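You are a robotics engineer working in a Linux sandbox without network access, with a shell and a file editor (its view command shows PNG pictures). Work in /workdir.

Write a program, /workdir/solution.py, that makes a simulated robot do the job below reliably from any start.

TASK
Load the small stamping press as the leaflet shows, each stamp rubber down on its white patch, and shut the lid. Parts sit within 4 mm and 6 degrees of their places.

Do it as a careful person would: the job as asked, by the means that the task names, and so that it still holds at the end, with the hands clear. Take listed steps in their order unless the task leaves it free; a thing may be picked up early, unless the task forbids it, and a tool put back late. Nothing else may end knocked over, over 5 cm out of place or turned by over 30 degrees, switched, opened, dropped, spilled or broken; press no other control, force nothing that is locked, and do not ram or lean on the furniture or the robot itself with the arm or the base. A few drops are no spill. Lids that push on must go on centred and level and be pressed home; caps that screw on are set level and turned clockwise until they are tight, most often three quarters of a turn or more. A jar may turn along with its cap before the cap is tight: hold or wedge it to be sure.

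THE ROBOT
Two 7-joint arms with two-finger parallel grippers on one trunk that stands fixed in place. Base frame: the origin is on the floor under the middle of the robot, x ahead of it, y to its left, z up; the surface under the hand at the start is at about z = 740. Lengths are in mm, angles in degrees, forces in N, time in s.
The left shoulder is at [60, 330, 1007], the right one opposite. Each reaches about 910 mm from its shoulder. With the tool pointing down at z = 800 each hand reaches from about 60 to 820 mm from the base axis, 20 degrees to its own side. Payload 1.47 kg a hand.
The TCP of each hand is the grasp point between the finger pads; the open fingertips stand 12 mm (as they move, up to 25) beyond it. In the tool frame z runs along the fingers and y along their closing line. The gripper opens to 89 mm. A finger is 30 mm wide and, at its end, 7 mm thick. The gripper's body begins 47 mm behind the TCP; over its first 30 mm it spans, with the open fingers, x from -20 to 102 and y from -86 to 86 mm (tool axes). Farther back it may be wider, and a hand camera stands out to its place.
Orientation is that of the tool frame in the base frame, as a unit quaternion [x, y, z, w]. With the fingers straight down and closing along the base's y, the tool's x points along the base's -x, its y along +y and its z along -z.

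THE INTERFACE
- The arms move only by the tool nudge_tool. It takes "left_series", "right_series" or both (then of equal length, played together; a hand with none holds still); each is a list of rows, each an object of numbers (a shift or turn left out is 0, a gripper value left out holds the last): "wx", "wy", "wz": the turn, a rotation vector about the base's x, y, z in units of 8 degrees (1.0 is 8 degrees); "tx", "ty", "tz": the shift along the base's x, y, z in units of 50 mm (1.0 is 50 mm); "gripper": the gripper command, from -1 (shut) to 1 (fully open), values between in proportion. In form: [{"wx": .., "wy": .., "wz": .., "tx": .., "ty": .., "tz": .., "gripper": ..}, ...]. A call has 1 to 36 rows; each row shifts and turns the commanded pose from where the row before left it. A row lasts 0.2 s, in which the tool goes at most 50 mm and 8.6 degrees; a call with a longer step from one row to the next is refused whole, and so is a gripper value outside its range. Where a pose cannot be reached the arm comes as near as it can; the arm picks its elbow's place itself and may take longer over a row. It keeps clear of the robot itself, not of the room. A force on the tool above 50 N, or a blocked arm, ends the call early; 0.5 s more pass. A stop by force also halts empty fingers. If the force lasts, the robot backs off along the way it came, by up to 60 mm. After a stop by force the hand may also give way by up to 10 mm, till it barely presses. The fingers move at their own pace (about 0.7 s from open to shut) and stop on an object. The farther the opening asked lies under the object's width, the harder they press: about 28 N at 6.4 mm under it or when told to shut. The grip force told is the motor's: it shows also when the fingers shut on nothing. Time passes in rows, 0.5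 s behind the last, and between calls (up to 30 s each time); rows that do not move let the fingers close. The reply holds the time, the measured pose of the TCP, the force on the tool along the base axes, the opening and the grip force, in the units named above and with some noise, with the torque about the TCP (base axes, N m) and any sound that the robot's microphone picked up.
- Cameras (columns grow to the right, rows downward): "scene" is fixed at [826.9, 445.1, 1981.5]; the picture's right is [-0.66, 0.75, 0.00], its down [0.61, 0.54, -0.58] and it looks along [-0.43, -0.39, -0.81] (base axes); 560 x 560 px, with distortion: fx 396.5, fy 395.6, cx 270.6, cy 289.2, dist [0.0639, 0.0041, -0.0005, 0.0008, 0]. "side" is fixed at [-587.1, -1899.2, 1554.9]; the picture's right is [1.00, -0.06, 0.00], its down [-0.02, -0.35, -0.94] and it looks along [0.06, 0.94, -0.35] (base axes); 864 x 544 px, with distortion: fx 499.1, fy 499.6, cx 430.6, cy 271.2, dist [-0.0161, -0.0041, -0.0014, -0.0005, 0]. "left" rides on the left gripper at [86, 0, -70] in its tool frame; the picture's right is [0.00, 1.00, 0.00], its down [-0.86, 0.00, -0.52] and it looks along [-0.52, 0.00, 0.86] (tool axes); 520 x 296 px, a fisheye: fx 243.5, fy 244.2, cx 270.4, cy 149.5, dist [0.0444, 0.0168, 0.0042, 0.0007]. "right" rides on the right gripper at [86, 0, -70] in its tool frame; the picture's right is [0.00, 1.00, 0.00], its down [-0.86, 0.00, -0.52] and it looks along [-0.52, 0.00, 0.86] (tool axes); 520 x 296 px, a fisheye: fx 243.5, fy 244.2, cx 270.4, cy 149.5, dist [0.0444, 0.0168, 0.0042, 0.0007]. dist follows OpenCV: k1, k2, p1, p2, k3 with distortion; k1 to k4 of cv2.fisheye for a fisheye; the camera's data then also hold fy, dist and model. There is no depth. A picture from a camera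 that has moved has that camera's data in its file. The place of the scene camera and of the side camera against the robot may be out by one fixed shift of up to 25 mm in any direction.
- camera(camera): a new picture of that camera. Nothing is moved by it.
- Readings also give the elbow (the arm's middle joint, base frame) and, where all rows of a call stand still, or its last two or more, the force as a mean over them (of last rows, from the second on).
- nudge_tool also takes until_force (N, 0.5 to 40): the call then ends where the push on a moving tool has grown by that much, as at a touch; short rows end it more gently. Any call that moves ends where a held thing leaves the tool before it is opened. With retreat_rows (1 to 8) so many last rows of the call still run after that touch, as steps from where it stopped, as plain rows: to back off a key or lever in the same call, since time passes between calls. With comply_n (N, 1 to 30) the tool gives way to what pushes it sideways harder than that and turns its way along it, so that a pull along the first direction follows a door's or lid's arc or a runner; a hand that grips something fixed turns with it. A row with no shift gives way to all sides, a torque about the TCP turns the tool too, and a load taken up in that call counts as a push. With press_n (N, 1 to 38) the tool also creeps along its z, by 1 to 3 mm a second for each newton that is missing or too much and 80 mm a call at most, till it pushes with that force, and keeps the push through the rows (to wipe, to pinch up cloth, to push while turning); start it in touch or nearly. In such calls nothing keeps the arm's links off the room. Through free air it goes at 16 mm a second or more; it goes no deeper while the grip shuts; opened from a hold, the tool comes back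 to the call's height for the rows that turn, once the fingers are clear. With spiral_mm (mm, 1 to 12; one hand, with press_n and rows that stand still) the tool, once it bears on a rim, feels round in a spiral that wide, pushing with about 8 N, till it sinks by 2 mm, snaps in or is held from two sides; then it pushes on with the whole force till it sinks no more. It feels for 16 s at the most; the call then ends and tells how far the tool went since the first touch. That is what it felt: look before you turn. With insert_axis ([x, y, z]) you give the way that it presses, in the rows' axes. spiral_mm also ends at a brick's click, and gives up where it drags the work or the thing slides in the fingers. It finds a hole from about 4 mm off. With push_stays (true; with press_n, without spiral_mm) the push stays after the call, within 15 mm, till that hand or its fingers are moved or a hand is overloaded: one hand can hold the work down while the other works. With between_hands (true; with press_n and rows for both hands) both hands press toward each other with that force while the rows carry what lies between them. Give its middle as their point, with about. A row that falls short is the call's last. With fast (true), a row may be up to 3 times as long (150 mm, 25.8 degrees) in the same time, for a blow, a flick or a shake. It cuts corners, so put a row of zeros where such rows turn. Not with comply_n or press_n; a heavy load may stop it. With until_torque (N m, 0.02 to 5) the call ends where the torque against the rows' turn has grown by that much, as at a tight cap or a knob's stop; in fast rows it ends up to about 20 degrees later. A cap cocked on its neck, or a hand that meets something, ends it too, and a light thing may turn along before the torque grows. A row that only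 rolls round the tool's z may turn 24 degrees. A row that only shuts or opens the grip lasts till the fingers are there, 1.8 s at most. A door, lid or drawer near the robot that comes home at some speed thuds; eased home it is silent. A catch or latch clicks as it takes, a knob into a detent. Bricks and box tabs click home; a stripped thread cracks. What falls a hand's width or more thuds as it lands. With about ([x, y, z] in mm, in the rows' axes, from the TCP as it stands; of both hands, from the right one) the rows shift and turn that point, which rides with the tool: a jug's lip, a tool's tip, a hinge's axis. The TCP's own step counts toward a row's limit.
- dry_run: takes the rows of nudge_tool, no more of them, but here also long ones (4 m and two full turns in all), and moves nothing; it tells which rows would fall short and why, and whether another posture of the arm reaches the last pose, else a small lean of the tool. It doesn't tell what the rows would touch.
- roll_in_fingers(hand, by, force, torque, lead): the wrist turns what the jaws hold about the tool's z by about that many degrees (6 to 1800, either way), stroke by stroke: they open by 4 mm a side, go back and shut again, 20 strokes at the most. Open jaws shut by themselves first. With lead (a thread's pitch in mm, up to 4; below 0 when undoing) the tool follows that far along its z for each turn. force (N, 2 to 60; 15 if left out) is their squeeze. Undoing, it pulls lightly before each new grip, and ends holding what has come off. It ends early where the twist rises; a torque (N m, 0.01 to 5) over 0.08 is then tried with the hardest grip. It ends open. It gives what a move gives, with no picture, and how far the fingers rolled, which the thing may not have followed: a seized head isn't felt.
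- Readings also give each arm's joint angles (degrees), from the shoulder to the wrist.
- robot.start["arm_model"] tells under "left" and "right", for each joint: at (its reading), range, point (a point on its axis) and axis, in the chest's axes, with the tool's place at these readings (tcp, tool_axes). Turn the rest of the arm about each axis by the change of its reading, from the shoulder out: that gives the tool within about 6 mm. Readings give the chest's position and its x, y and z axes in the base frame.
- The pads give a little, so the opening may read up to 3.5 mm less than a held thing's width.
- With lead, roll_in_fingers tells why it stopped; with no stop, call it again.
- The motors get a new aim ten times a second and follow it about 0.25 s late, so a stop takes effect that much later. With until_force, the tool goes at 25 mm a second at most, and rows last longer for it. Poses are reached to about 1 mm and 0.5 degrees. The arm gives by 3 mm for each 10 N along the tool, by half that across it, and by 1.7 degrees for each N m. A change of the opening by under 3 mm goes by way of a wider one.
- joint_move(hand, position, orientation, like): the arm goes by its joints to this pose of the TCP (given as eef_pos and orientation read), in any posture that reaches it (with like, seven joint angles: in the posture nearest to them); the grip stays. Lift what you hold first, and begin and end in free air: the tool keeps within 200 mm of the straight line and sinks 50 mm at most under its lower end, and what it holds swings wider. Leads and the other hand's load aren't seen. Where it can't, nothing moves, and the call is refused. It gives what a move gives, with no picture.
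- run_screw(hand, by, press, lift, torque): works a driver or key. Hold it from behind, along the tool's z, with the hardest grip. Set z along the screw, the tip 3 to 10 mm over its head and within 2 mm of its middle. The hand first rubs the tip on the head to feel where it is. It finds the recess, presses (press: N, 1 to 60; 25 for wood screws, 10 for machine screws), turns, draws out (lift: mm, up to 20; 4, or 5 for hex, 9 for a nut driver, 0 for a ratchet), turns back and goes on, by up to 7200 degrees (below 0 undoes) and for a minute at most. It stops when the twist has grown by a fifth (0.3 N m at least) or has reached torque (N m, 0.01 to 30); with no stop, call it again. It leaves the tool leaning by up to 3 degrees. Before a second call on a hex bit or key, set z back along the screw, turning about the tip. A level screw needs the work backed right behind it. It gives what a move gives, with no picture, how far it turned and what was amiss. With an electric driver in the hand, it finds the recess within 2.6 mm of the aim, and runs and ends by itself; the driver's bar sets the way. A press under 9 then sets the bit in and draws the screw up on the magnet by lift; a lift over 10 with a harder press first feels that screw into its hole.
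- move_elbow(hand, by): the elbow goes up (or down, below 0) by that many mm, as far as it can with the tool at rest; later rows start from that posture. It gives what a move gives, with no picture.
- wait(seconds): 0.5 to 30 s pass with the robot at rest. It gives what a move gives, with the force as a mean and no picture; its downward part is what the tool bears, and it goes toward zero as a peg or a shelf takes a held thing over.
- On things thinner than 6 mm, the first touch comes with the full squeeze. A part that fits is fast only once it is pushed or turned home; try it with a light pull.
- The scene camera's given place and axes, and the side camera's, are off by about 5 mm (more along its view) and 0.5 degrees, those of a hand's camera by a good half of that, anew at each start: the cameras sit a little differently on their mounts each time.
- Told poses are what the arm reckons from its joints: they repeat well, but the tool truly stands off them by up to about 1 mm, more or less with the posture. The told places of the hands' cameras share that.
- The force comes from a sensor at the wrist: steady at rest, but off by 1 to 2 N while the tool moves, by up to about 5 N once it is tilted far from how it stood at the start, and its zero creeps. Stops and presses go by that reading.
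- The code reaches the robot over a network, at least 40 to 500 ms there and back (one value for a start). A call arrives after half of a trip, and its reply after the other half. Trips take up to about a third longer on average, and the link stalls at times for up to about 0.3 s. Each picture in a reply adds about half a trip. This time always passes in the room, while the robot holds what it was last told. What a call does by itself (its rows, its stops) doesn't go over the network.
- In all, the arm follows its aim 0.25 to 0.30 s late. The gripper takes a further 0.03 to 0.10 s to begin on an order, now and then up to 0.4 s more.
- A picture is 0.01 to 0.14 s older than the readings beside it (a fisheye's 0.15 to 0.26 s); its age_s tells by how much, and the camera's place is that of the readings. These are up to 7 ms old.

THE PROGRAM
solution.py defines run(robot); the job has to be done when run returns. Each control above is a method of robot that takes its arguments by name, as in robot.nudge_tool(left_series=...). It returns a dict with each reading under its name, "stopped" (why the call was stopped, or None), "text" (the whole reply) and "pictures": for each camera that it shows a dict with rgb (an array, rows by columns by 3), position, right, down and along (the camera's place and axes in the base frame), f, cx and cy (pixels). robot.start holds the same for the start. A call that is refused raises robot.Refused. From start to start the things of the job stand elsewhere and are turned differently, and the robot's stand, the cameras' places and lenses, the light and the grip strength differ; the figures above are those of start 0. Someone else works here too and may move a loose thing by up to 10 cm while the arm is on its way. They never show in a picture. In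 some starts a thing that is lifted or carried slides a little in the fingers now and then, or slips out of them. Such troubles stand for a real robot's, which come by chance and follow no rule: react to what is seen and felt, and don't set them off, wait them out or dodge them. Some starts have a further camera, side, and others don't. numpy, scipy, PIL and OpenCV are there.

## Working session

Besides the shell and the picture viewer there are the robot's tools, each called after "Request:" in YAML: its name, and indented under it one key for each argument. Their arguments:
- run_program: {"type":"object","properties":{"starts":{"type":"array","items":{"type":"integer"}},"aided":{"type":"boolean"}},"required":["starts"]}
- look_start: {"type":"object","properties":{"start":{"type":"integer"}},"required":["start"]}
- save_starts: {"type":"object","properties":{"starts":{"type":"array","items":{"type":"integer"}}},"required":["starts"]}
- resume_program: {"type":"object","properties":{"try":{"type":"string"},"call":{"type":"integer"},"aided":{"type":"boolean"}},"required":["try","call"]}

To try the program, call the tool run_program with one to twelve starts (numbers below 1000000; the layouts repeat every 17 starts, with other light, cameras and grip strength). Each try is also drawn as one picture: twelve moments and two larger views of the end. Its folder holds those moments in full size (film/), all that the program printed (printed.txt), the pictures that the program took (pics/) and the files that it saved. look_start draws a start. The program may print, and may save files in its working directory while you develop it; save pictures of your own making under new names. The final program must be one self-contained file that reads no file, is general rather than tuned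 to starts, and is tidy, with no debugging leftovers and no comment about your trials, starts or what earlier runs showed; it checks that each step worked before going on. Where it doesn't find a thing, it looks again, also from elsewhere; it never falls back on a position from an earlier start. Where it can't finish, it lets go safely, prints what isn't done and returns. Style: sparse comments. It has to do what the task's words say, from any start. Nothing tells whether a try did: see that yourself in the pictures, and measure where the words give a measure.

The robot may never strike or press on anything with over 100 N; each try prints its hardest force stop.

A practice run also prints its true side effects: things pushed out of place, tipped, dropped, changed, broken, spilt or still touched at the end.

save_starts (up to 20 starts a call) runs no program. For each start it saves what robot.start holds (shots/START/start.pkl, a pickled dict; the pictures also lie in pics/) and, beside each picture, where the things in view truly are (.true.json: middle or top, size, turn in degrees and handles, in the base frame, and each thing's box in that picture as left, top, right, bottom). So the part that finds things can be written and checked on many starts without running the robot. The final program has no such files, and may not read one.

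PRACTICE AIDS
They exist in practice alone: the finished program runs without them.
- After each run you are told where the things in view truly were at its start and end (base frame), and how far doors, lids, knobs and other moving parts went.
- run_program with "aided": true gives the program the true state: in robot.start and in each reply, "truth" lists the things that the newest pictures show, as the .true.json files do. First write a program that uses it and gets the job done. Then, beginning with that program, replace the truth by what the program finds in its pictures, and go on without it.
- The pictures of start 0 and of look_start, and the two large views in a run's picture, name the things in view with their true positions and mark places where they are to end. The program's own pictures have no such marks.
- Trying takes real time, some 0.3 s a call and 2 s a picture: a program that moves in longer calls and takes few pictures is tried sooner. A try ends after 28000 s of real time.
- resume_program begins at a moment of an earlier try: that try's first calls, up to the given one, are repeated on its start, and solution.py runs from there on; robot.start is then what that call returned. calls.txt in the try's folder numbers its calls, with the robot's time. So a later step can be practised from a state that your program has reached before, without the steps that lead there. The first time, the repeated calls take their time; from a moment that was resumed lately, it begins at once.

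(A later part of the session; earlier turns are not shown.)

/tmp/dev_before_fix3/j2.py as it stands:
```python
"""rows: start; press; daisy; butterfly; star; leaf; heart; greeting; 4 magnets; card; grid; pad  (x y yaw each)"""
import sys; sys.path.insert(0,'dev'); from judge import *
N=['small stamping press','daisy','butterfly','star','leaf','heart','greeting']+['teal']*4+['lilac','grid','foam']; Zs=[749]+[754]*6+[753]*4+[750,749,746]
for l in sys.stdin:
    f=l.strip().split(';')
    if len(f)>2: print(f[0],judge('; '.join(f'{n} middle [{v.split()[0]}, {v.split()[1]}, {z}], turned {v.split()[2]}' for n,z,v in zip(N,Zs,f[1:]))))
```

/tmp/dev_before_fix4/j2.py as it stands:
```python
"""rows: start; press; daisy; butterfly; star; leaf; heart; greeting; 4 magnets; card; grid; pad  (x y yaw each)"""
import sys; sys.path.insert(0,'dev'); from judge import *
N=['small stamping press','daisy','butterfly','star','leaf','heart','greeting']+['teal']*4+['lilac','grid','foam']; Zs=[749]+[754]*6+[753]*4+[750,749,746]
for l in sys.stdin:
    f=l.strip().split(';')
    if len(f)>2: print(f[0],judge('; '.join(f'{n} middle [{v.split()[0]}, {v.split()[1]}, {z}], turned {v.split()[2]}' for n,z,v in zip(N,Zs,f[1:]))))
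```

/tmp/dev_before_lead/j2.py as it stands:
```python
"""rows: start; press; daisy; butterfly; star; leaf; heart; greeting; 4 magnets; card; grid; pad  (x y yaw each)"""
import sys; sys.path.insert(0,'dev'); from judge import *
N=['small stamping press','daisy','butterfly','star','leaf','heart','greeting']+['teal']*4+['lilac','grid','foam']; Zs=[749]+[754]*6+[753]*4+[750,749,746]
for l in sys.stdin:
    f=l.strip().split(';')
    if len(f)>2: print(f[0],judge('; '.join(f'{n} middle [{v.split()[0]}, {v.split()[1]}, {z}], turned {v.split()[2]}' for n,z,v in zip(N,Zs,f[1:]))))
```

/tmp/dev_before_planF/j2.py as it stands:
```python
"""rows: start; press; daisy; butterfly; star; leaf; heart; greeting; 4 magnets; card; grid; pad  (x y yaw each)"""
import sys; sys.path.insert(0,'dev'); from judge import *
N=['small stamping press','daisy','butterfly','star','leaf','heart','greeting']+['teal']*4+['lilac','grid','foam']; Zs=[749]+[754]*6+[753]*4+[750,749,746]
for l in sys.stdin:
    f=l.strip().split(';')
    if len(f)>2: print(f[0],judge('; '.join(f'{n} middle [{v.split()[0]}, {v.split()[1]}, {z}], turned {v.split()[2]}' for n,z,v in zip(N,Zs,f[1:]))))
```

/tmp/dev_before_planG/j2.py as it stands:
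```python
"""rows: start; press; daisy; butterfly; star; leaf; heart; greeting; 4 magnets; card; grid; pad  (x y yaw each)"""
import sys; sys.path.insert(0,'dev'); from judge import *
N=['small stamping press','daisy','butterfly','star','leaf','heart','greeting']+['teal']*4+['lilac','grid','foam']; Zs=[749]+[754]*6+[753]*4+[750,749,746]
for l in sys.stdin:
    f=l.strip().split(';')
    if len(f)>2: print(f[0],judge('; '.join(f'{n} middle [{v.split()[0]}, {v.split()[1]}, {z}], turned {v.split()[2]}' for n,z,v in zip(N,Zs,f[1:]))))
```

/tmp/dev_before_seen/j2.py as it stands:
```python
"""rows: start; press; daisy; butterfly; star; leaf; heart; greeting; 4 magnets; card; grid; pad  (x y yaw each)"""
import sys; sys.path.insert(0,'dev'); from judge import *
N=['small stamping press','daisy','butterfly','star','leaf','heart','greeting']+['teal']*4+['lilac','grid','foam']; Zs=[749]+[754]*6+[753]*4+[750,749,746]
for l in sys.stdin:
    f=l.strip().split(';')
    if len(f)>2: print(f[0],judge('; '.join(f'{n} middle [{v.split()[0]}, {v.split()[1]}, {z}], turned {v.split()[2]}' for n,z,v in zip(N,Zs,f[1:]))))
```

View /workdir/runs/110_start1123/film.png

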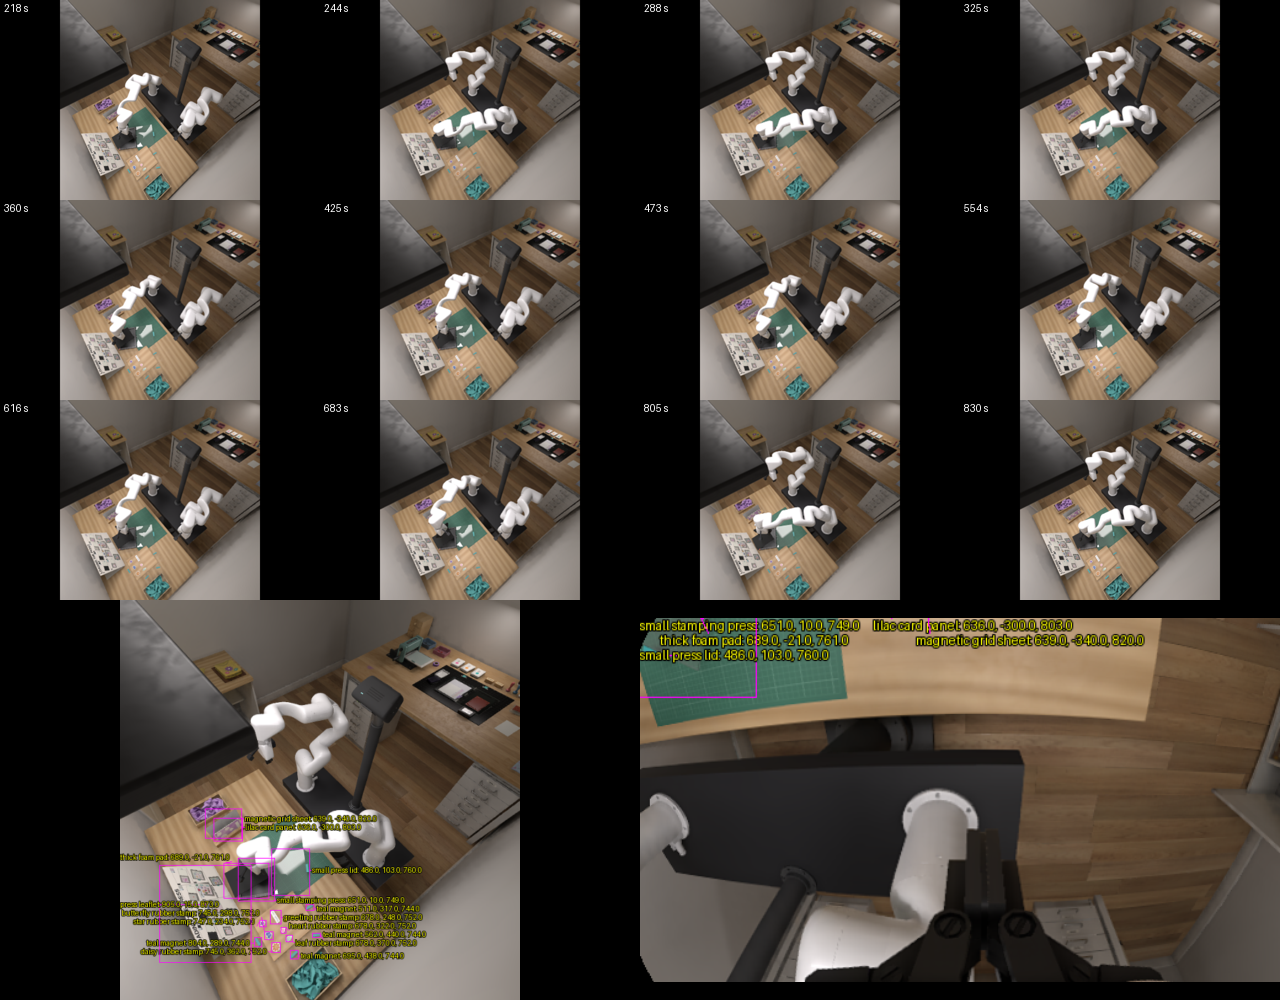

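Request:
run_program:
  starts: [1135,1136,1137,1138,1139,1140,1141,1142,1143,1144,1145,1146]

```text
start 1135: the program ran to its end; ended at 1255 s after 627 calls; force stops 0; side effects: none; picture: runs/111_start1135/film.png
truly, at the start (base frame, mm): small stamping press middle [589.0, -37.0, 749.0], turned 122.0 degrees; daisy rubber stamp middle [695.0, 362.0, 752.0], turned 90.0 degrees; butterfly rubber stamp middle [695.0, 298.0, 752.0], turned 90.0 degrees; star rubber stamp middle [697.0, 234.0, 752.0], turned 90.0 degrees; leaf rubber stamp middle [628.0, 370.0, 752.0], turned 90.0 degrees; heart rubber stamp middle [628.0, 322.0, 752.0], turned 90.0 degrees; greeting rubber stamp middle [628.0, 248.0, 752.0], turned 90.0 degrees; teal magnet middle [706.0, 423.0, 746.0], turned -171.0 degrees; teal magnet middle [385.0, 241.0, 744.0], turned -19.0 degrees; teal magnet middle [475.0, 304.0, 744.0], turned -86.0 degrees; teal magnet middle [606.0, 445.0, 744.0], turned 50.0 degrees; lilac card panel middle [646.0, -294.0, 803.0], turned -102.0 degrees; magnetic grid sheet middle [637.0, -333.0, 820.0], turned -102.0 degrees; thick foam pad middle [628.0, -372.0, 820.0], turned 78.0 degrees; stamp board middle [610.0, 300.0, 744.0], turned -90.0 degrees; small press lid middle [488.0, 124.0, 760.0], turned to 178.0 degrees (shut 0.0, open 178.0)
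truly, at the end (base frame, mm): small stamping press middle [589.0, -37.0, 749.0], turned 122.0 degrees; daisy rubber stamp middle [592.0, -86.0, 754.0], turned -58.0 degrees; butterfly rubber stamp middle [553.0, -50.0, 754.0], turned -73.0 degrees; star rubber stamp middle [595.0, -21.0, 754.0], turned -58.0 degrees; leaf rubber stamp middle [647.0, -67.0, 754.0], turned -38.0 degrees; heart rubber stamp middle [630.0, -39.0, 754.0], turned -58.0 degrees; greeting rubber stamp middle [663.0, -12.0, 754.0], turned -57.0 degrees; teal magnet middle [620.0, 33.0, 753.0], turned -148.0 degrees; teal magnet middle [543.0, -15.0, 753.0], turned 32.0 degrees; teal magnet middle [525.0, -68.0, 753.0], turned -58.0 degrees; teal magnet middle [555.0, -114.0, 753.0], turned 122.0 degrees; lilac card panel middle [615.0, -46.0, 750.0], turned 122.0 degrees; magnetic grid sheet middle [590.0, -41.0, 749.0], turned 122.0 degrees; thick foam pad middle [591.0, -40.0, 746.0], turned 122.0 degrees; small press lid middle [591.0, -41.0, 761.0], turned to -0.2 degrees (shut 0.0, open 178.0); press leaflet middle [852.0, 1.0, 873.0], turned -89.0 degrees
truly, parts that move: small press lid turns from 0 (shut) to 178 (open) degrees: 178 at the start, -0.2 to 178 on the way, -0.2 at the end
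The press is loaded and shut.

start 1136: the program ran to its end; ended at 1288 s after 751 calls; force stops 0; side effects: none; picture: runs/111_start1136/film.png
truly, at the start (base frame, mm): small stamping press middle [517.0, -57.0, 749.0], turned 106.0 degrees; daisy rubber stamp middle [695.0, 362.0, 752.0], turned 90.0 degrees; butterfly rubber stamp middle [695.0, 298.0, 752.0], turned 90.0 degrees; star rubber stamp middle [697.0, 234.0, 752.0], turned 90.0 degrees; leaf rubber stamp middle [628.0, 370.0, 752.0], turned 90.0 degrees; heart rubber stamp middle [628.0, 322.0, 752.0], turned 90.0 degrees; greeting rubber stamp middle [628.0, 248.0, 752.0], turned 90.0 degrees; teal magnet middle [432.0, 222.0, 744.0], turned 161.0 degrees; teal magnet middle [757.0, 315.0, 744.0], turned -126.0 degrees; teal magnet middle [552.0, 287.0, 752.0], turned -168.0 degrees; teal magnet middle [489.0, 284.0, 752.0], turned 50.0 degrees; lilac card panel middle [578.0, -277.0, 803.0], turned -90.0 degrees; magnetic grid sheet middle [578.0, -317.0, 820.0], turned -90.0 degrees; thick foam pad middle [578.0, -357.0, 820.0], turned 90.0 degrees; small press lid middle [464.0, 125.0, 760.0], turned to 178.0 degrees (shut 0.0, open 178.0); stamp board middle [610.0, 300.0, 744.0], turned -90.0 degrees
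truly, at the end (base frame, mm): small stamping press middle [516.0, -57.0, 749.0], turned 107.0 degrees; daisy rubber stamp middle [506.0, -104.0, 754.0], turned -73.0 degrees; butterfly rubber stamp middle [478.0, -59.0, 754.0], turned -88.0 degrees; star rubber stamp middle [526.0, -45.0, 754.0], turned -73.0 degrees; leaf rubber stamp middle [565.0, -101.0, 754.0], turned -52.0 degrees; heart rubber stamp middle [556.0, -68.0, 754.0], turned -73.0 degrees; greeting rubber stamp middle [595.0, -52.0, 754.0], turned -73.0 degrees; teal magnet middle [564.0, 3.0, 753.0], turned -163.0 degrees; teal magnet middle [477.0, -23.0, 753.0], turned -163.0 degrees; teal magnet middle [446.0, -69.0, 753.0], turned 107.0 degrees; teal magnet middle [463.0, -122.0, 753.0], turned 107.0 degrees; lilac card panel middle [540.0, -72.0, 750.0], turned 107.0 degrees; magnetic grid sheet middle [517.0, -61.0, 749.0], turned 107.0 degrees; thick foam pad middle [517.0, -60.0, 746.0], turned 107.0 degrees; small press lid middle [518.0, -61.0, 761.0], turned to -0.2 degrees (shut 0.0, open 178.0); sheet holder middle [578.0, -317.0, 756.0], turned -90.0 degrees
truly, parts that move: small press lid turns from 0 (shut) to 178 (open) degrees: 178 at the start, -0.2 to 178 on the way, -0.2 at the end
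The press is loaded and shut.

start 1137: the program ran to its end; ended at 1241 s after 781 calls; force stops 0; side effects: none; picture: runs/111_start1137/film.png
truly, at the start (base frame, mm): small stamping press middle [562.0, -157.0, 749.0], turned 82.0 degrees; daisy rubber stamp middle [695.0, 262.0, 752.0], turned 90.0 degrees; butterfly rubber stamp middle [695.0, 198.0, 752.0], turned 90.0 degrees; star rubber stamp middle [696.0, 134.0, 752.0], turned 90.0 degrees; leaf rubber stamp middle [628.0, 270.0, 752.0], turned 90.0 degrees; heart rubber stamp middle [627.0, 222.0, 752.0], turned 90.0 degrees; greeting rubber stamp middle [628.0, 148.0, 752.0], turned 90.0 degrees; teal magnet middle [801.0, 213.0, 744.0], turned -4.0 degrees; teal magnet middle [538.0, 250.0, 752.0], turned -36.0 degrees; teal magnet middle [698.0, 320.0, 749.0], turned -60.0 degrees; teal magnet middle [467.0, 241.0, 746.0], turned -100.0 degrees; lilac card panel middle [596.0, -393.0, 803.0], turned -81.0 degrees; magnetic grid sheet middle [602.0, -433.0, 820.0], turned -81.0 degrees; thick foam pad middle [608.0, -472.0, 820.0], turned 99.0 degrees; small press lid middle [589.0, 31.0, 760.0], turned to 178.0 degrees (shut 0.0, open 178.0); sheet holder middle [602.0, -433.0, 756.0], turned -81.0 degrees
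truly, at the end (base frame, mm): small stamping press middle [562.0, -156.0, 749.0], turned 81.0 degrees; daisy rubber stamp middle [532.0, -195.0, 754.0], turned -98.0 degrees; butterfly rubber stamp middle [528.0, -143.0, 754.0], turned -114.0 degrees; star rubber stamp middle [576.0, -149.0, 754.0], turned -99.0 degrees; leaf rubber stamp middle [587.0, -217.0, 754.0], turned -79.0 degrees; heart rubber stamp middle [593.0, -183.0, 754.0], turned -98.0 degrees; greeting rubber stamp middle [635.0, -185.0, 754.0], turned -98.0 degrees; teal magnet middle [542.0, -110.0, 753.0], turned -10.0 degrees; teal magnet middle [493.0, -138.0, 753.0], turned -99.0 degrees; teal magnet middle [486.0, -192.0, 753.0], turned -99.0 degrees; teal magnet middle [629.0, -124.0, 753.0], turned 172.0 degrees; lilac card panel middle [577.0, -180.0, 750.0], turned 81.0 degrees; magnetic grid sheet middle [562.0, -160.0, 749.0], turned 81.0 degrees; thick foam pad middle [561.0, -160.0, 746.0], turned 81.0 degrees; small press lid middle [561.0, -161.0, 761.0], turned to -0.2 degrees (shut 0.0, open 178.0); press leaflet middle [860.0, -81.0, 873.0], turned -93.0 degrees
truly, parts that move: small press lid turns from 0 (shut) to 178 (open) degrees: 178 at the start, -0.2 to 178 on the way, -0.2 at the end; brown carton left bottom flap turns from 90 (shut) to 0 (open) degrees: 0 at the start, 0 to 0 on the way, 0 at the end
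The press is loaded and shut.

start 1138: the program ran to its end; ended at 1193 s after 782 calls; force stops 0; side effects: none; picture: runs/111_start1138/film.png
truly, at the start (base frame, mm): small stamping press middle [448.0, -65.0, 749.0], turned 74.0 degrees; daisy rubber stamp middle [695.0, 312.0, 752.0], turned 90.0 degrees; butterfly rubber stamp middle [695.0, 248.0, 752.0], turned 90.0 degrees; star rubber stamp middle [696.0, 184.0, 752.0], turned 90.0 degrees; leaf rubber stamp middle [628.0, 320.0, 752.0], turned 90.0 degrees; heart rubber stamp middle [627.0, 272.0, 752.0], turned 90.0 degrees; greeting rubber stamp middle [628.0, 198.0, 752.0], turned 90.0 degrees; teal magnet middle [594.0, 246.0, 752.0], turned -94.0 degrees; teal magnet middle [645.0, -36.0, 744.0], turned -112.0 degrees; teal magnet middle [539.0, 395.0, 744.0], turned -12.0 degrees; teal magnet middle [637.0, 137.0, 749.0], turned -156.0 degrees; lilac card panel middle [620.0, -346.0, 803.0], turned -95.0 degrees; magnetic grid sheet middle [617.0, -386.0, 820.0], turned -95.0 degrees; thick foam pad middle [613.0, -426.0, 820.0], turned 85.0 degrees; small press lid middle [499.0, 117.0, 760.0], turned to 178.0 degrees (shut 0.0, open 178.0); stamp board middle [610.0, 250.0, 744.0], turned -90.0 degrees
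truly, at the end (base frame, mm): small stamping press middle [448.0, -65.0, 749.0], turned 75.0 degrees; daisy rubber stamp middle [414.0, -100.0, 754.0], turned -105.0 degrees; butterfly rubber stamp middle [416.0, -46.0, 754.0], turned -120.0 degrees; star rubber stamp middle [464.0, -59.0, 754.0], turned -105.0 degrees; leaf rubber stamp middle [467.0, -129.0, 754.0], turned -84.0 degrees; heart rubber stamp middle [476.0, -95.0, 754.0], turned -104.0 degrees; greeting rubber stamp middle [517.0, -103.0, 754.0], turned -105.0 degrees; teal magnet middle [368.0, -94.0, 753.0], turned -105.0 degrees; teal magnet middle [433.0, -16.0, 753.0], turned 166.0 degrees; teal magnet middle [383.0, -40.0, 753.0], turned 76.0 degrees; teal magnet middle [520.0, -40.0, 753.0], turned 165.0 degrees; lilac card panel middle [460.0, -90.0, 750.0], turned 75.0 degrees; magnetic grid sheet middle [447.0, -69.0, 749.0], turned 75.0 degrees; thick foam pad middle [447.0, -68.0, 746.0], turned 75.0 degrees; small press lid middle [447.0, -70.0, 761.0], turned to -0.2 degrees (shut 0.0, open 178.0); stamp board middle [610.0, 250.0, 744.0], turned -90.0 degrees
truly, parts that move: small press lid turns from 0 (shut) to 178 (open) degrees: 178 at the start, -0.2 to 178 on the way, -0.2 at the end
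The press is loaded and shut.

start 1139: the program ran to its end; ended at 1137 s after 731 calls; force stops 0; side effects: none; picture: runs/111_start1139/film.png
truly, at the start (base frame, mm): small stamping press middle [484.0, 15.0, 749.0], turned 122.0 degrees; daisy rubber stamp middle [695.0, 362.0, 752.0], turned 90.0 degrees; butterfly rubber stamp middle [695.0, 298.0, 752.0], turned 90.0 degrees; star rubber stamp middle [697.0, 234.0, 752.0], turned 90.0 degrees; leaf rubber stamp middle [628.0, 370.0, 752.0], turned 90.0 degrees; heart rubber stamp middle [628.0, 322.0, 752.0], turned 90.0 degrees; greeting rubber stamp middle [628.0, 248.0, 752.0], turned 90.0 degrees; teal magnet middle [599.0, 461.0, 744.0], turned -16.0 degrees; teal magnet middle [710.0, 146.0, 744.0], turned -157.0 degrees; teal magnet middle [531.0, 409.0, 751.0], turned 55.0 degrees; teal magnet middle [775.0, 287.0, 744.0], turned -21.0 degrees; lilac card panel middle [618.0, -277.0, 803.0], turned -98.0 degrees; magnetic grid sheet middle [613.0, -316.0, 820.0], turned -98.0 degrees; thick foam pad middle [608.0, -356.0, 820.0], turned 82.0 degrees; small press lid middle [384.0, 176.0, 760.0], turned to 178.0 degrees (shut 0.0, open 178.0); sheet holder middle [613.0, -316.0, 756.0], turned -98.0 degrees
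truly, at the end (base frame, mm): small stamping press middle [483.0, 15.0, 749.0], turned 122.0 degrees; daisy rubber stamp middle [485.0, -36.0, 754.0], turned -58.0 degrees; butterfly rubber stamp middle [448.0, 1.0, 754.0], turned -73.0 degrees; star rubber stamp middle [489.0, 29.0, 754.0], turned -58.0 degrees; leaf rubber stamp middle [542.0, -16.0, 754.0], turned -38.0 degrees; heart rubber stamp middle [524.0, 14.0, 754.0], turned -58.0 degrees; greeting rubber stamp middle [559.0, 37.0, 754.0], turned -58.0 degrees; teal magnet middle [515.0, 84.0, 753.0], turned 32.0 degrees; teal magnet middle [449.0, -62.0, 753.0], turned -58.0 degrees; teal magnet middle [438.0, 37.0, 753.0], turned -148.0 degrees; teal magnet middle [419.0, -14.0, 753.0], turned -58.0 degrees; lilac card panel middle [509.0, 6.0, 750.0], turned 122.0 degrees; magnetic grid sheet middle [486.0, 12.0, 749.0], turned 122.0 degrees; thick foam pad middle [486.0, 12.0, 746.0], turned 122.0 degrees; small press lid middle [486.0, 11.0, 761.0], turned to -0.2 degrees (shut 0.0, open 178.0); stamp board middle [610.0, 300.0, 744.0], turned -90.0 degrees
truly, parts that move: small press lid turns from 0 (shut) to 178 (open) degrees: 178 at the start, -0.2 to 178 on the way, -0.2 at the end
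The press is loaded and shut.

start 1140: the program ran to its end; ended at 992 s after 577 calls; force stops 0; side effects: none; picture: runs/111_start1140/film.png
truly, at the start (base frame, mm): small stamping press middle [651.0, 10.0, 749.0], turned 151.0 degrees; daisy rubber stamp middle [745.0, 362.0, 752.0], turned 90.0 degrees; butterfly rubber stamp middle [745.0, 298.0, 752.0], turned 90.0 degrees; star rubber stamp middle [747.0, 234.0, 752.0], turned 90.0 degrees; leaf rubber stamp middle [678.0, 370.0, 752.0], turned 90.0 degrees; heart rubber stamp middle [678.0, 322.0, 752.0], turned 90.0 degrees; greeting rubber stamp middle [678.0, 248.0, 752.0], turned 90.0 degrees; teal magnet middle [695.0, 438.0, 744.0], turned -176.0 degrees; teal magnet middle [804.0, 289.0, 744.0], turned 93.0 degrees; teal magnet middle [511.0, 317.0, 744.0], turned 170.0 degrees; teal magnet middle [562.0, 440.0, 744.0], turned -29.0 degrees; lilac card panel middle [636.0, -300.0, 803.0], turned -86.0 degrees; magnetic grid sheet middle [639.0, -340.0, 820.0], turned -86.0 degrees; thick foam pad middle [641.0, -380.0, 820.0], turned 94.0 degrees; small press lid middle [486.0, 103.0, 760.0], turned to 178.0 degrees (shut 0.0, open 178.0); sheet holder middle [639.0, -340.0, 756.0], turned -86.0 degrees
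truly, at the end (base frame, mm): small stamping press middle [652.0, 10.0, 749.0], turned 151.0 degrees; daisy rubber stamp middle [677.0, -33.0, 754.0], turned -29.0 degrees; butterfly rubber stamp middle [626.0, -19.0, 754.0], turned -44.0 degrees; star rubber stamp middle [649.0, 26.0, 754.0], turned -28.0 degrees; leaf rubber stamp middle [717.0, 13.0, 754.0], turned -9.0 degrees; heart rubber stamp middle [688.0, 28.0, 754.0], turned -29.0 degrees; greeting rubber stamp middle [705.0, 67.0, 754.0], turned -29.0 degrees; teal magnet middle [600.0, 7.0, 753.0], turned -119.0 degrees; teal magnet middle [643.0, 86.0, 753.0], turned 61.0 degrees; teal magnet middle [610.0, -48.0, 753.0], turned 151.0 degrees; teal magnet middle [658.0, -76.0, 753.0], turned -29.0 degrees; lilac card panel middle [679.0, 15.0, 750.0], turned 151.0 degrees; magnetic grid sheet middle [655.0, 7.0, 749.0], turned 151.0 degrees; thick foam pad middle [655.0, 8.0, 746.0], turned 151.0 degrees; small press lid middle [656.0, 8.0, 761.0], turned to -0.2 degrees (shut 0.0, open 178.0); press leaflet middle [905.0, 15.0, 873.0], turned -90.0 degrees
truly, parts that move: small press lid turns from 0 (shut) to 178 (open) degrees: 178 at the start, -0.3 to 178 on the way, -0.2 at the end
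The press is loaded and shut.

start 1141: the program ran to its end; ended at 1218 s after 761 calls; force stops 0; side effects: none; picture: runs/111_start1141/film.png
truly, at the start (base frame, mm): small stamping press middle [616.0, -41.0, 749.0], turned 89.0 degrees; daisy rubber stamp middle [695.0, 362.0, 752.0], turned 90.0 degrees; butterfly rubber stamp middle [695.0, 298.0, 752.0], turned 90.0 degrees; star rubber stamp middle [696.0, 234.0, 752.0], turned 90.0 degrees; leaf rubber stamp middle [628.0, 370.0, 752.0], turned 90.0 degrees; heart rubber stamp middle [627.0, 322.0, 752.0], turned 90.0 degrees; greeting rubber stamp middle [628.0, 248.0, 752.0], turned 90.0 degrees; teal magnet middle [712.0, 426.0, 744.0], turned -147.0 degrees; teal magnet middle [764.0, 394.0, 744.0], turned 95.0 degrees; teal magnet middle [779.0, 452.0, 744.0], turned -35.0 degrees; teal magnet middle [459.0, 56.0, 744.0], turned 54.0 degrees; lilac card panel middle [601.0, -278.0, 803.0], turned -108.0 degrees; magnetic grid sheet middle [589.0, -317.0, 820.0], turned -108.0 degrees; thick foam pad middle [577.0, -355.0, 820.0], turned 72.0 degrees; stamp board middle [610.0, 300.0, 744.0], turned -90.0 degrees; small press lid middle [619.0, 148.0, 760.0], turned to 178.0 degrees (shut 0.0, open 178.0)
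truly, at the end (base frame, mm): small stamping press middle [615.0, -41.0, 749.0], turned 89.0 degrees; daisy rubber stamp middle [590.0, -84.0, 754.0], turned -91.0 degrees; butterfly rubber stamp middle [579.0, -32.0, 754.0], turned -107.0 degrees; star rubber stamp middle [628.0, -32.0, 754.0], turned -92.0 degrees; leaf rubber stamp middle [647.0, -98.0, 754.0], turned -71.0 degrees; heart rubber stamp middle [648.0, -64.0, 754.0], turned -91.0 degrees; greeting rubber stamp middle [690.0, -62.0, 754.0], turned -91.0 degrees; teal magnet middle [544.0, -88.0, 753.0], turned -91.0 degrees; teal magnet middle [545.0, -32.0, 753.0], turned 88.0 degrees; teal magnet middle [588.0, 2.0, 753.0], turned -1.0 degrees; teal magnet middle [679.0, 0.0, 753.0], turned -1.0 degrees; lilac card panel middle [632.0, -63.0, 750.0], turned 89.0 degrees; magnetic grid sheet middle [614.0, -45.0, 749.0], turned 89.0 degrees; thick foam pad middle [614.0, -45.0, 746.0], turned 89.0 degrees; small press lid middle [615.0, -46.0, 761.0], turned to -0.2 degrees (shut 0.0, open 178.0); press leaflet middle [850.0, 46.0, 873.0], turned -90.0 degrees
truly, parts that move: small press lid turns from 0 (shut) to 178 (open) degrees: 178 at the start, -0.3 to 178 on the way, -0.2 at the end
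The press is loaded and shut.

start 1142: the program ran to its end; ended at 1015 s after 653 calls; force stops 0; side effects: none; picture: runs/111_start1142/film.png
truly, at the start (base frame, mm): small stamping press middle [501.0, -25.0, 749.0], turned 129.0 degrees; daisy rubber stamp middle [695.0, 362.0, 752.0], turned 90.0 degrees; butterfly rubber stamp middle [695.0, 298.0, 752.0], turned 90.0 degrees; star rubber stamp middle [697.0, 234.0, 752.0], turned 90.0 degrees; leaf rubber stamp middle [628.0, 370.0, 752.0], turned 90.0 degrees; heart rubber stamp middle [628.0, 322.0, 752.0], turned 90.0 degrees; greeting rubber stamp middle [628.0, 248.0, 752.0], turned 90.0 degrees; teal magnet middle [472.0, 434.0, 744.0], turned 150.0 degrees; teal magnet middle [580.0, 421.0, 744.0], turned -23.0 degrees; teal magnet middle [698.0, 106.0, 744.0], turned -117.0 degrees; teal magnet middle [438.0, 375.0, 744.0], turned -105.0 degrees; lilac card panel middle [581.0, -286.0, 803.0], turned -93.0 degrees; magnetic grid sheet middle [579.0, -326.0, 820.0], turned -93.0 degrees; thick foam pad middle [577.0, -366.0, 820.0], turned 87.0 degrees; small press lid middle [382.0, 122.0, 760.0], turned to 178.0 degrees (shut 0.0, open 178.0); sheet holder middle [579.0, -326.0, 756.0], turned -93.0 degrees
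truly, at the end (base frame, mm): small stamping press middle [501.0, -25.0, 749.0], turned 129.0 degrees; daisy rubber stamp middle [509.0, -73.0, 754.0], turned -51.0 degrees; butterfly rubber stamp middle [467.0, -41.0, 754.0], turned -67.0 degrees; star rubber stamp middle [504.0, -9.0, 754.0], turned -51.0 degrees; leaf rubber stamp middle [562.0, -48.0, 754.0], turned -31.0 degrees; heart rubber stamp middle [542.0, -20.0, 754.0], turned -51.0 degrees; greeting rubber stamp middle [572.0, 9.0, 754.0], turned -51.0 degrees; teal magnet middle [441.0, -62.0, 753.0], turned 129.0 degrees; teal magnet middle [524.0, 48.0, 753.0], turned 38.0 degrees; teal magnet middle [453.0, -9.0, 753.0], turned -141.0 degrees; teal magnet middle [476.0, -105.0, 753.0], turned -51.0 degrees; lilac card panel middle [528.0, -30.0, 750.0], turned 129.0 degrees; magnetic grid sheet middle [503.0, -28.0, 749.0], turned 129.0 degrees; thick foam pad middle [502.0, -28.0, 746.0], turned 129.0 degrees; small press lid middle [504.0, -28.0, 761.0], turned to -0.2 degrees (shut 0.0, open 178.0); sheet holder middle [579.0, -326.0, 756.0], turned -93.0 degrees
truly, parts that move: small press lid turns from 0 (shut) to 178 (open) degrees: 178 at the start, -0.2 to 178 on the way, -0.2 at the end
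The press is loaded and shut.

start 1143: the program ran to its end; ended at 1074 s after 653 calls; force stops 0; side effects: none; picture: runs/111_start1143/film.png
truly, at the start (base frame, mm): small stamping press middle [579.0, -95.0, 749.0], turned 160.0 degrees; daisy rubber stamp middle [745.0, 262.0, 752.0], turned 90.0 degrees; butterfly rubber stamp middle [745.0, 198.0, 752.0], turned 90.0 degrees; star rubber stamp middle [746.0, 134.0, 752.0], turned 90.0 degrees; leaf rubber stamp middle [678.0, 270.0, 752.0], turned 90.0 degrees; heart rubber stamp middle [677.0, 222.0, 752.0], turned 90.0 degrees; greeting rubber stamp middle [678.0, 148.0, 752.0], turned 90.0 degrees; teal magnet middle [490.0, 216.0, 744.0], turned -36.0 degrees; teal magnet middle [818.0, 175.0, 744.0], turned -98.0 degrees; teal magnet middle [596.0, 347.0, 744.0], turned -79.0 degrees; teal magnet middle [520.0, 339.0, 744.0], turned -15.0 degrees; lilac card panel middle [698.0, -392.0, 803.0], turned -96.0 degrees; magnetic grid sheet middle [693.0, -432.0, 820.0], turned -96.0 degrees; thick foam pad middle [689.0, -472.0, 820.0], turned 84.0 degrees; small press lid middle [400.0, -31.0, 760.0], turned to 178.0 degrees (shut 0.0, open 178.0); stamp board middle [660.0, 200.0, 744.0], turned -90.0 degrees
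truly, at the end (base frame, mm): small stamping press middle [578.0, -96.0, 749.0], turned 160.0 degrees; daisy rubber stamp middle [745.0, 262.0, 752.0], turned 90.0 degrees; butterfly rubber stamp middle [745.0, 198.0, 752.0], turned 90.0 degrees; star rubber stamp middle [466.0, 205.0, 744.0], turned -170.0 degrees; leaf rubber stamp middle [678.0, 270.0, 752.0], turned 90.0 degrees; heart rubber stamp middle [677.0, 222.0, 752.0], turned 90.0 degrees; greeting rubber stamp middle [678.0, 148.0, 752.0], turned 90.0 degrees; teal magnet middle [600.0, -178.0, 753.0], turned -20.0 degrees; teal magnet middle [557.0, -22.0, 753.0], turned -110.0 degrees; teal magnet middle [546.0, -160.0, 753.0], turned -20.0 degrees; teal magnet middle [528.0, -107.0, 753.0], turned 70.0 degrees; lilac card panel middle [604.0, -87.0, 750.0], turned 160.0 degrees; magnetic grid sheet middle [582.0, -98.0, 749.0], turned 160.0 degrees; thick foam pad middle [582.0, -97.0, 746.0], turned 160.0 degrees; small press lid middle [400.0, -31.0, 760.0], turned to 178.0 degrees (shut 0.0, open 178.0); stamp board middle [660.0, 200.0, 744.0], turned -90.0 degrees
truly, parts that move: small press lid turns from 0 (shut) to 178 (open) degrees: 178 at the start, 45.4 to 178 on the way, 178 at the end
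Not done: stamps, shutting the lid (the star stamp is not to be found).

start 1144: the program ran to its end; ended at 1205 s after 769 calls; force stops 0; side effects: none; picture: runs/111_start1144/film.png
truly, at the start (base frame, mm): small stamping press middle [678.0, -73.0, 749.0], turned -90.0 degrees; daisy rubber stamp middle [745.0, 262.0, 752.0], turned 90.0 degrees; butterfly rubber stamp middle [745.0, 198.0, 752.0], turned 90.0 degrees; star rubber stamp middle [746.0, 134.0, 752.0], turned 90.0 degrees; leaf rubber stamp middle [678.0, 270.0, 752.0], turned 90.0 degrees; heart rubber stamp middle [677.0, 222.0, 752.0], turned 90.0 degrees; greeting rubber stamp middle [678.0, 148.0, 752.0], turned 90.0 degrees; teal magnet middle [707.0, 355.0, 744.0], turned -148.0 degrees; teal magnet middle [523.0, 306.0, 744.0], turned -122.0 degrees; teal magnet middle [800.0, 170.0, 746.0], turned -96.0 degrees; teal magnet middle [552.0, 90.0, 751.0], turned 95.0 degrees; lilac card panel middle [639.0, -412.0, 803.0], turned -78.0 degrees; magnetic grid sheet middle [648.0, -451.0, 820.0], turned -78.0 degrees; thick foam pad middle [657.0, -490.0, 820.0], turned 102.0 degrees; small press lid middle [678.0, -262.0, 760.0], turned to 178.0 degrees (shut 0.0, open 178.0); sheet holder middle [648.0, -451.0, 756.0], turned -78.0 degrees
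truly, at the end (base frame, mm): small stamping press middle [678.0, -73.0, 749.0], turned -90.0 degrees; daisy rubber stamp middle [704.0, -30.0, 754.0], turned 90.0 degrees; butterfly rubber stamp middle [715.0, -81.0, 754.0], turned 76.0 degrees; star rubber stamp middle [666.0, -83.0, 754.0], turned 90.0 degrees; leaf rubber stamp middle [645.0, -16.0, 754.0], turned 110.0 degrees; heart rubber stamp middle [644.0, -51.0, 754.0], turned 90.0 degrees; greeting rubber stamp middle [603.0, -53.0, 754.0], turned 90.0 degrees; teal magnet middle [748.0, -24.0, 753.0], turned 90.0 degrees; teal magnet middle [748.0, -78.0, 753.0], turned 90.0 degrees; teal magnet middle [614.0, -116.0, 753.0], turned 0.0 degrees; teal magnet middle [703.0, -116.0, 753.0], turned -180.0 degrees; lilac card panel middle [661.0, -51.0, 750.0], turned -90.0 degrees; magnetic grid sheet middle [678.0, -69.0, 749.0], turned -90.0 degrees; thick foam pad middle [678.0, -69.0, 746.0], turned -90.0 degrees; small press lid middle [678.0, -68.0, 761.0], turned to -0.2 degrees (shut 0.0, open 178.0); press leaflet middle [905.0, -85.0, 873.0], turned -90.0 degrees
truly, parts that move: small press lid turns from 0 (shut) to 178 (open) degrees: 178 at the start, -0.2 to 178 on the way, -0.2 at the end
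The press is loaded and shut.

start 1145: the program ran to its end; ended at 1153 s after 600 calls; force stops 0; side effects: none; picture: runs/111_start1145/film.png
truly, at the start (base frame, mm): small stamping press middle [550.0, -2.0, 749.0], turned 92.0 degrees; daisy rubber stamp middle [745.0, 412.0, 752.0], turned 90.0 degrees; butterfly rubber stamp middle [745.0, 348.0, 752.0], turned 90.0 degrees; star rubber stamp middle [747.0, 284.0, 752.0], turned 90.0 degrees; leaf rubber stamp middle [678.0, 420.0, 752.0], turned 90.0 degrees; heart rubber stamp middle [678.0, 372.0, 752.0], turned 90.0 degrees; greeting rubber stamp middle [678.0, 298.0, 752.0], turned 90.0 degrees; teal magnet middle [619.0, 321.0, 752.0], turned -139.0 degrees; teal magnet middle [682.0, 517.0, 744.0], turned -50.0 degrees; teal magnet middle [581.0, 487.0, 744.0], turned 111.0 degrees; teal magnet middle [699.0, 99.0, 744.0], turned 105.0 degrees; lilac card panel middle [611.0, -245.0, 803.0], turned -67.0 degrees; magnetic grid sheet middle [626.0, -282.0, 820.0], turned -67.0 degrees; thick foam pad middle [642.0, -319.0, 820.0], turned 113.0 degrees; sheet holder middle [626.0, -282.0, 756.0], turned -67.0 degrees; small press lid middle [544.0, 188.0, 760.0], turned to 178.0 degrees (shut 0.0, open 178.0)
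truly, at the end (base frame, mm): small stamping press middle [550.0, -2.0, 749.0], turned 92.0 degrees; daisy rubber stamp middle [527.0, -46.0, 754.0], turned -88.0 degrees; butterfly rubber stamp middle [512.0, 5.0, 754.0], turned -103.0 degrees; star rubber stamp middle [564.0, 9.0, 754.0], turned -88.0 degrees; leaf rubber stamp middle [586.0, -57.0, 754.0], turned -68.0 degrees; heart rubber stamp middle [586.0, -23.0, 754.0], turned -88.0 degrees; greeting rubber stamp middle [627.0, -17.0, 754.0], turned -88.0 degrees; teal magnet middle [611.0, 44.0, 753.0], turned -178.0 degrees; teal magnet middle [520.0, 40.0, 753.0], turned 2.0 degrees; teal magnet middle [480.0, 3.0, 753.0], turned 93.0 degrees; teal magnet middle [481.0, -52.0, 753.0], turned 93.0 degrees; lilac card panel middle [569.0, -22.0, 750.0], turned 92.0 degrees; magnetic grid sheet middle [550.0, -5.0, 749.0], turned 92.0 degrees; thick foam pad middle [550.0, -5.0, 746.0], turned 92.0 degrees; small press lid middle [550.0, -7.0, 761.0], turned to -0.2 degrees (shut 0.0, open 178.0); sheet holder middle [626.0, -282.0, 756.0], turned -67.0 degrees
truly, parts that move: small press lid turns from 0 (shut) to 178 (open) degrees: 178 at the start, -0.3 to 178 on the way, -0.2 at the end
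The press is loaded and shut.

start 1146: the program ran to its end; ended at 1029 s after 647 calls; force stops 0; side effects: none; picture: runs/111_start1146/film.png
truly, at the start (base frame, mm): small stamping press middle [608.0, -35.0, 749.0], turned 171.0 degrees; daisy rubber stamp middle [695.0, 412.0, 752.0], turned 90.0 degrees; butterfly rubber stamp middle [695.0, 348.0, 752.0], turned 90.0 degrees; star rubber stamp middle [697.0, 284.0, 752.0], turned 90.0 degrees; leaf rubber stamp middle [628.0, 420.0, 752.0], turned 90.0 degrees; heart rubber stamp middle [628.0, 372.0, 752.0], turned 90.0 degrees; greeting rubber stamp middle [628.0, 298.0, 752.0], turned 90.0 degrees; teal magnet middle [525.0, 260.0, 752.0], turned -170.0 degrees; teal magnet middle [384.0, 363.0, 744.0], turned -1.0 degrees; teal magnet middle [450.0, 225.0, 744.0], turned 91.0 degrees; teal magnet middle [452.0, 85.0, 744.0], turned 56.0 degrees; lilac card panel middle [598.0, -253.0, 803.0], turned -77.0 degrees; magnetic grid sheet middle [606.0, -292.0, 820.0], turned -77.0 degrees; thick foam pad middle [615.0, -331.0, 820.0], turned 103.0 degrees; small press lid middle [421.0, -5.0, 760.0], turned to 178.0 degrees (shut 0.0, open 178.0); sheet holder middle [606.0, -292.0, 756.0], turned -77.0 degrees
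truly, at the end (base frame, mm): small stamping press middle [608.0, -35.0, 749.0], turned 171.0 degrees; daisy rubber stamp middle [646.0, -66.0, 754.0], turned -9.0 degrees; butterfly rubber stamp middle [594.0, -70.0, 754.0], turned -23.0 degrees; star rubber stamp middle [600.0, -21.0, 754.0], turned -8.0 degrees; leaf rubber stamp middle [669.0, -10.0, 754.0], turned 12.0 degrees; heart rubber stamp middle [636.0, -4.0, 754.0], turned -8.0 degrees; greeting rubber stamp middle [637.0, 37.0, 754.0], turned -8.0 degrees; teal magnet middle [644.0, -110.0, 753.0], turned 172.0 degrees; teal magnet middle [590.0, -103.0, 753.0], turned -8.0 degrees; teal magnet middle [561.0, -55.0, 753.0], turned 82.0 degrees; teal magnet middle [573.0, 34.0, 753.0], turned 82.0 degrees; lilac card panel middle [631.0, -20.0, 750.0], turned 171.0 degrees; magnetic grid sheet middle [612.0, -36.0, 749.0], turned 171.0 degrees; thick foam pad middle [611.0, -36.0, 746.0], turned 171.0 degrees; small press lid middle [612.0, -36.0, 761.0], turned to -0.2 degrees (shut 0.0, open 178.0); press leaflet middle [860.0, 78.0, 873.0], turned -89.0 degrees
truly, parts that move: small press lid turns from 0 (shut) to 178 (open) degrees: 178 at the start, -0.2 to 178 on the way, -0.2 at the end
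The press is loaded and shut.
```

```bash
cd /workdir && python3 dev/j2.py <<'E'
1135;589 -37 122;592 -86 -58;553 -50 -73;595 -21 -58;647 -67 -38;630 -39 -58;663 -12 -57;620 33 -148;543 -15 32;525 -68 -58;555 -114 122;615 -46 122;590 -41 122;591 -40 122
1136;516 -57 107;506 -104 -73;478 -59 -88;526 -45 -73;565 -101 -52;556 -68 -73;595 -52 -73;564 3 -163;477 -23 -163;446 -69 107;463 -122 107;540 -72 107;517 -61 107;517 -60 107
1137;562 -156 81;532 -195 -98;528 -143 -114;576 -149 -99;587 -217 -79;593 -183 -98;635 -185 -98;542 -110 -10;493 -138 -99;486 -192 -99;629 -124 172;577 -180 81;562 -160 81;561 -160 81
1138;448 -65 75;414 -100 -105;416 -46 -120;464 -59 -105;467 -129 -84;476 -95 -104;517 -103 -105;368 -94 -105;433 -16 166;383 -40 76;520 -40 165;460 -90 75;447 -69 75;447 -68 75
1139;483 15 122;485 -36 -58;448 1 -73;489 29 -58;542 -16 -38;524 14 -58;559 37 -58;515 84 32;449 -62 -58;438 37 -148;419 -14 -58;509 6 122;486 12 122;486 12 122
1140;652 10 151;677 -33 -29;626 -19 -44;649 26 -28;717 13 -9;688 28 -29;705 67 -29;600 7 -119;643 86 61;610 -48 151;658 -76 -29;679 15 151;655 7 151;655 8 151
1141;615 -41 89;590 -84 -91;579 -32 -107;628 -32 -92;647 -98 -71;648 -64 -91;690 -62 -91;544 -88 -91;545 -32 88;588 2 -1;679 0 -1;632 -63 89;614 -45 89;614 -45 89
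1142;501 -25 129;509 -73 -51;467 -41 -67;504 -9 -51;562 -48 -31;542 -20 -51;572 9 -51;441 -62 129;524 48 38;453 -9 -141;476 -105 -51;528 -30 129;503 -28 129;502 -28 129
1144;678 -73 -90;704 -30 90;715 -81 76;666 -83 90;645 -16 110;644 -51 90;603 -53 90;748 -24 90;748 -78 90;614 -116 0;703 -116 -180;661 -51 -90;678 -69 -90;678 -69 -90
1145;550 -2 92;527 -46 -88;512 5 -103;564 9 -88;586 -57 -68;586 -23 -88;627 -17 -88;611 44 -178;520 40 2;480 3 93;481 -52 93;569 -22 92;550 -5 92;550 -5 92
1146;608 -35 171;646 -66 -9;594 -70 -23;600 -21 -8;669 -10 12;636 -4 -8;637 37 -8;644 -110 172;590 -103 -8;561 -55 82;573 34 82;631 -20 171;612 -36 171;611 -36 171
E
ls runs/111_start1143/pics | grep png | sort -n | awk -F_ '$1>400 {printf "%s_%s ", $1, substr($2,1,1)}'; sed -n '380,653p' runs/111_start1143/calls.txt | awk '{printf "%s:%s ", $1,substr($4,1,1)}'
```

```text
1135 fo0.1 gr1.3 li0.7 te0.7 te1.7 te1.6 te1.5 st1.0 bu0.2 da1.0 gr1.3 le0.8 he1.2  worst 1.7 mm 1 deg
1136 fo0.3 gr0.7 li0.6 te1.1 te2.1 te2.4 te1.9 st1.3 bu1.4 da1.7 gr1.2 le0.3 he0.8  worst 2.4 mm 1 deg
1137 fo0.7 gr0.8 li0.6 te0.4 te2.0 te0.8 te1.9 st0.7 bu1.7 da0.9 gr2.1 le0.5 he0.8  worst 2.1 mm 1 deg
1138 fo0.4 gr0.6 li0.5 te1.4 te0.3 te2.0 te1.3 st1.1 bu2.6 da0.9 gr0.5 le1.0 he0.8  worst 2.6 mm 1 deg
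1139 fo1.1 gr1.1 li0.7 te0.7 te1.9 te1.1 te0.7 st1.1 bu1.2 da1.4 gr2.3 le0.9 he0.2  worst 2.3 mm 0 deg
1140 fo0.3 gr1.3 li0.6 te3.4 te2.4 te2.7 te3.3 st0.6 bu1.0 da1.2 gr0.9 le1.3 he1.2  worst 3.4 mm 1 deg
1141 fo1.1 gr1.1 li0.7 te1.4 te1.2 te1.3 te0.7 st0.6 bu1.2 da0.2 gr1.0 le0.9 he0.9  worst 1.4 mm 1 deg
1142 fo1.2 gr0.3 li0.6 te1.3 te1.8 te1.2 te1.1 st0.8 bu1.3 da1.0 gr1.1 le1.1 he0.9  worst 1.8 mm 1 deg
1144 fo0.5 gr0.5 li1.1 te1.8 te2.7 te2.5 te1.8 st0.8 bu0.3 da1.6 gr1.5 le0.9 he0.5  worst 2.7 mm 1 deg
1145 fo0.5 gr0.5 li0.9 te1.7 te0.8 te2.1 te2.4 st1.8 bu0.6 da0.2 gr1.6 le0.5 he1.0  worst 2.4 mm 1 deg
1146 fo0.6 gr0.7 li1.2 te0.6 te1.0 te1.8 te3.9 st0.4 bu0.7 da1.0 gr2.0 le0.5 he0.8  worst 3.9 mm 1 deg
409_l 423_l 427_l 430_l 434_l 444_l 457_l 460_l 463_l 468_l 471_l 474_l 478_l 490_l 493_l 496_l 499_l 502_l 505_l 509_l 512_l 515_l 519_l 522_l 526_l 542_l 546_l 549_l 552_l 555_l 558_l 562_l 565_l 568_l 571_l 574_l 577_l 581_l 584_l 587_l 590_l 593_l 597_l 600_l 603_l 606_l 609_l 614_r 625_l 628_l 640_r 643_r 646_r 650_l 653_l 657_l 660_l 663_l 666_l 669_l 672_l 675_l 678_l 681_l 684_l 687_l 690_l 693_l 696_l 700_l 703_l 706_l 709_l 380:w 381:c 382:n 383:n 384:n 385:n 386:n 387:n 388:n 389:w 390:c 391:n 392:n 393:n 394:n 395:n 396:n 397:n 398:n 399:n 400:n 401:n 402:w 403:c 404:j 405:w 406:c 407:n 408:w 409:c 410:j 411:n 412:w 413:c 414:j 415:w 416:c 417:n 418:w 419:c 420:n 421:j 422:w 423:c 424:n 425:n 426:n 427:n 428:n 429:n 430:n 431:n 432:j 433:w 434:c 435:n 436:w 437:c 438:j 439:w 440:c 441:n 442:w 443:c 444:j 445:w 446:c 447:n 448:w 449:c 450:j 451:n 452:w 453:c 454:j 455:w 456:c 457:n 458:w 459:c 460:j 461:w 462:c 463:n 464:w 465:c 466:n 467:j 468:w 469:c 470:n 471:n 472:n 473:n 474:n 475:n 476:n 477:n 478:n 479:n 480:n 481:n 482:n 483:j 484:w 485:c 486:n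 487:w 488:c 489:j 490:w 491:c 492:n 493:w 494:c 495:j 496:w 497:c 498:n 499:w 500:c 501:j 502:n 503:w 504:c 505:j 506:w 507:c 508:n 509:w 510:c 511:j 512:w 513:c 514:n 515:w 516:c 517:j 518:w 519:c 520:n 521:w 522:c 523:j 524:w 525:c 526:j 527:w 528:c 529:j 530:w 531:c 532:j 533:w 534:c 535:j 536:w 537:c 538:j 539:w 540:c 541:j 542:w 543:c 544:j 545:w 546:c 547:j 548:w 549:c 550:n 551:j 552:j 553:w 554:c 555:n 556:n 557:n 558:n 559:n 560:n 561:n 562:j 563:w 564:c 565:j 566:w 567:c 568:j 569:n 570:n 571:n 572:n 573:n 574:n 575:j 576:n 577:w 578:c 579:j 580:w 581:c 582:j 583:w 584:c 585:j 586:j 587:w 588:c 589:j 590:w 591:c 592:j 593:w 594:c 595:n 596:w 597:c 598:j 599:w 600:c 601:n 602:w 603:c 604:j 605:w 606:c 607:n 608:w 609:c 610:j 611:w 612:c 613:j 614:w 615:c 616:n 617:w 618:c 619:j 620:w 621:c 622:n 623:w 624:c 625:j 626:w 627:c 628:n 629:w 630:c 631:j 632:w 633:c 634:j 635:w 636:c 637:j 638:w 639:c 640:j 641:w 642:c 643:j 644:w 645:c 
```

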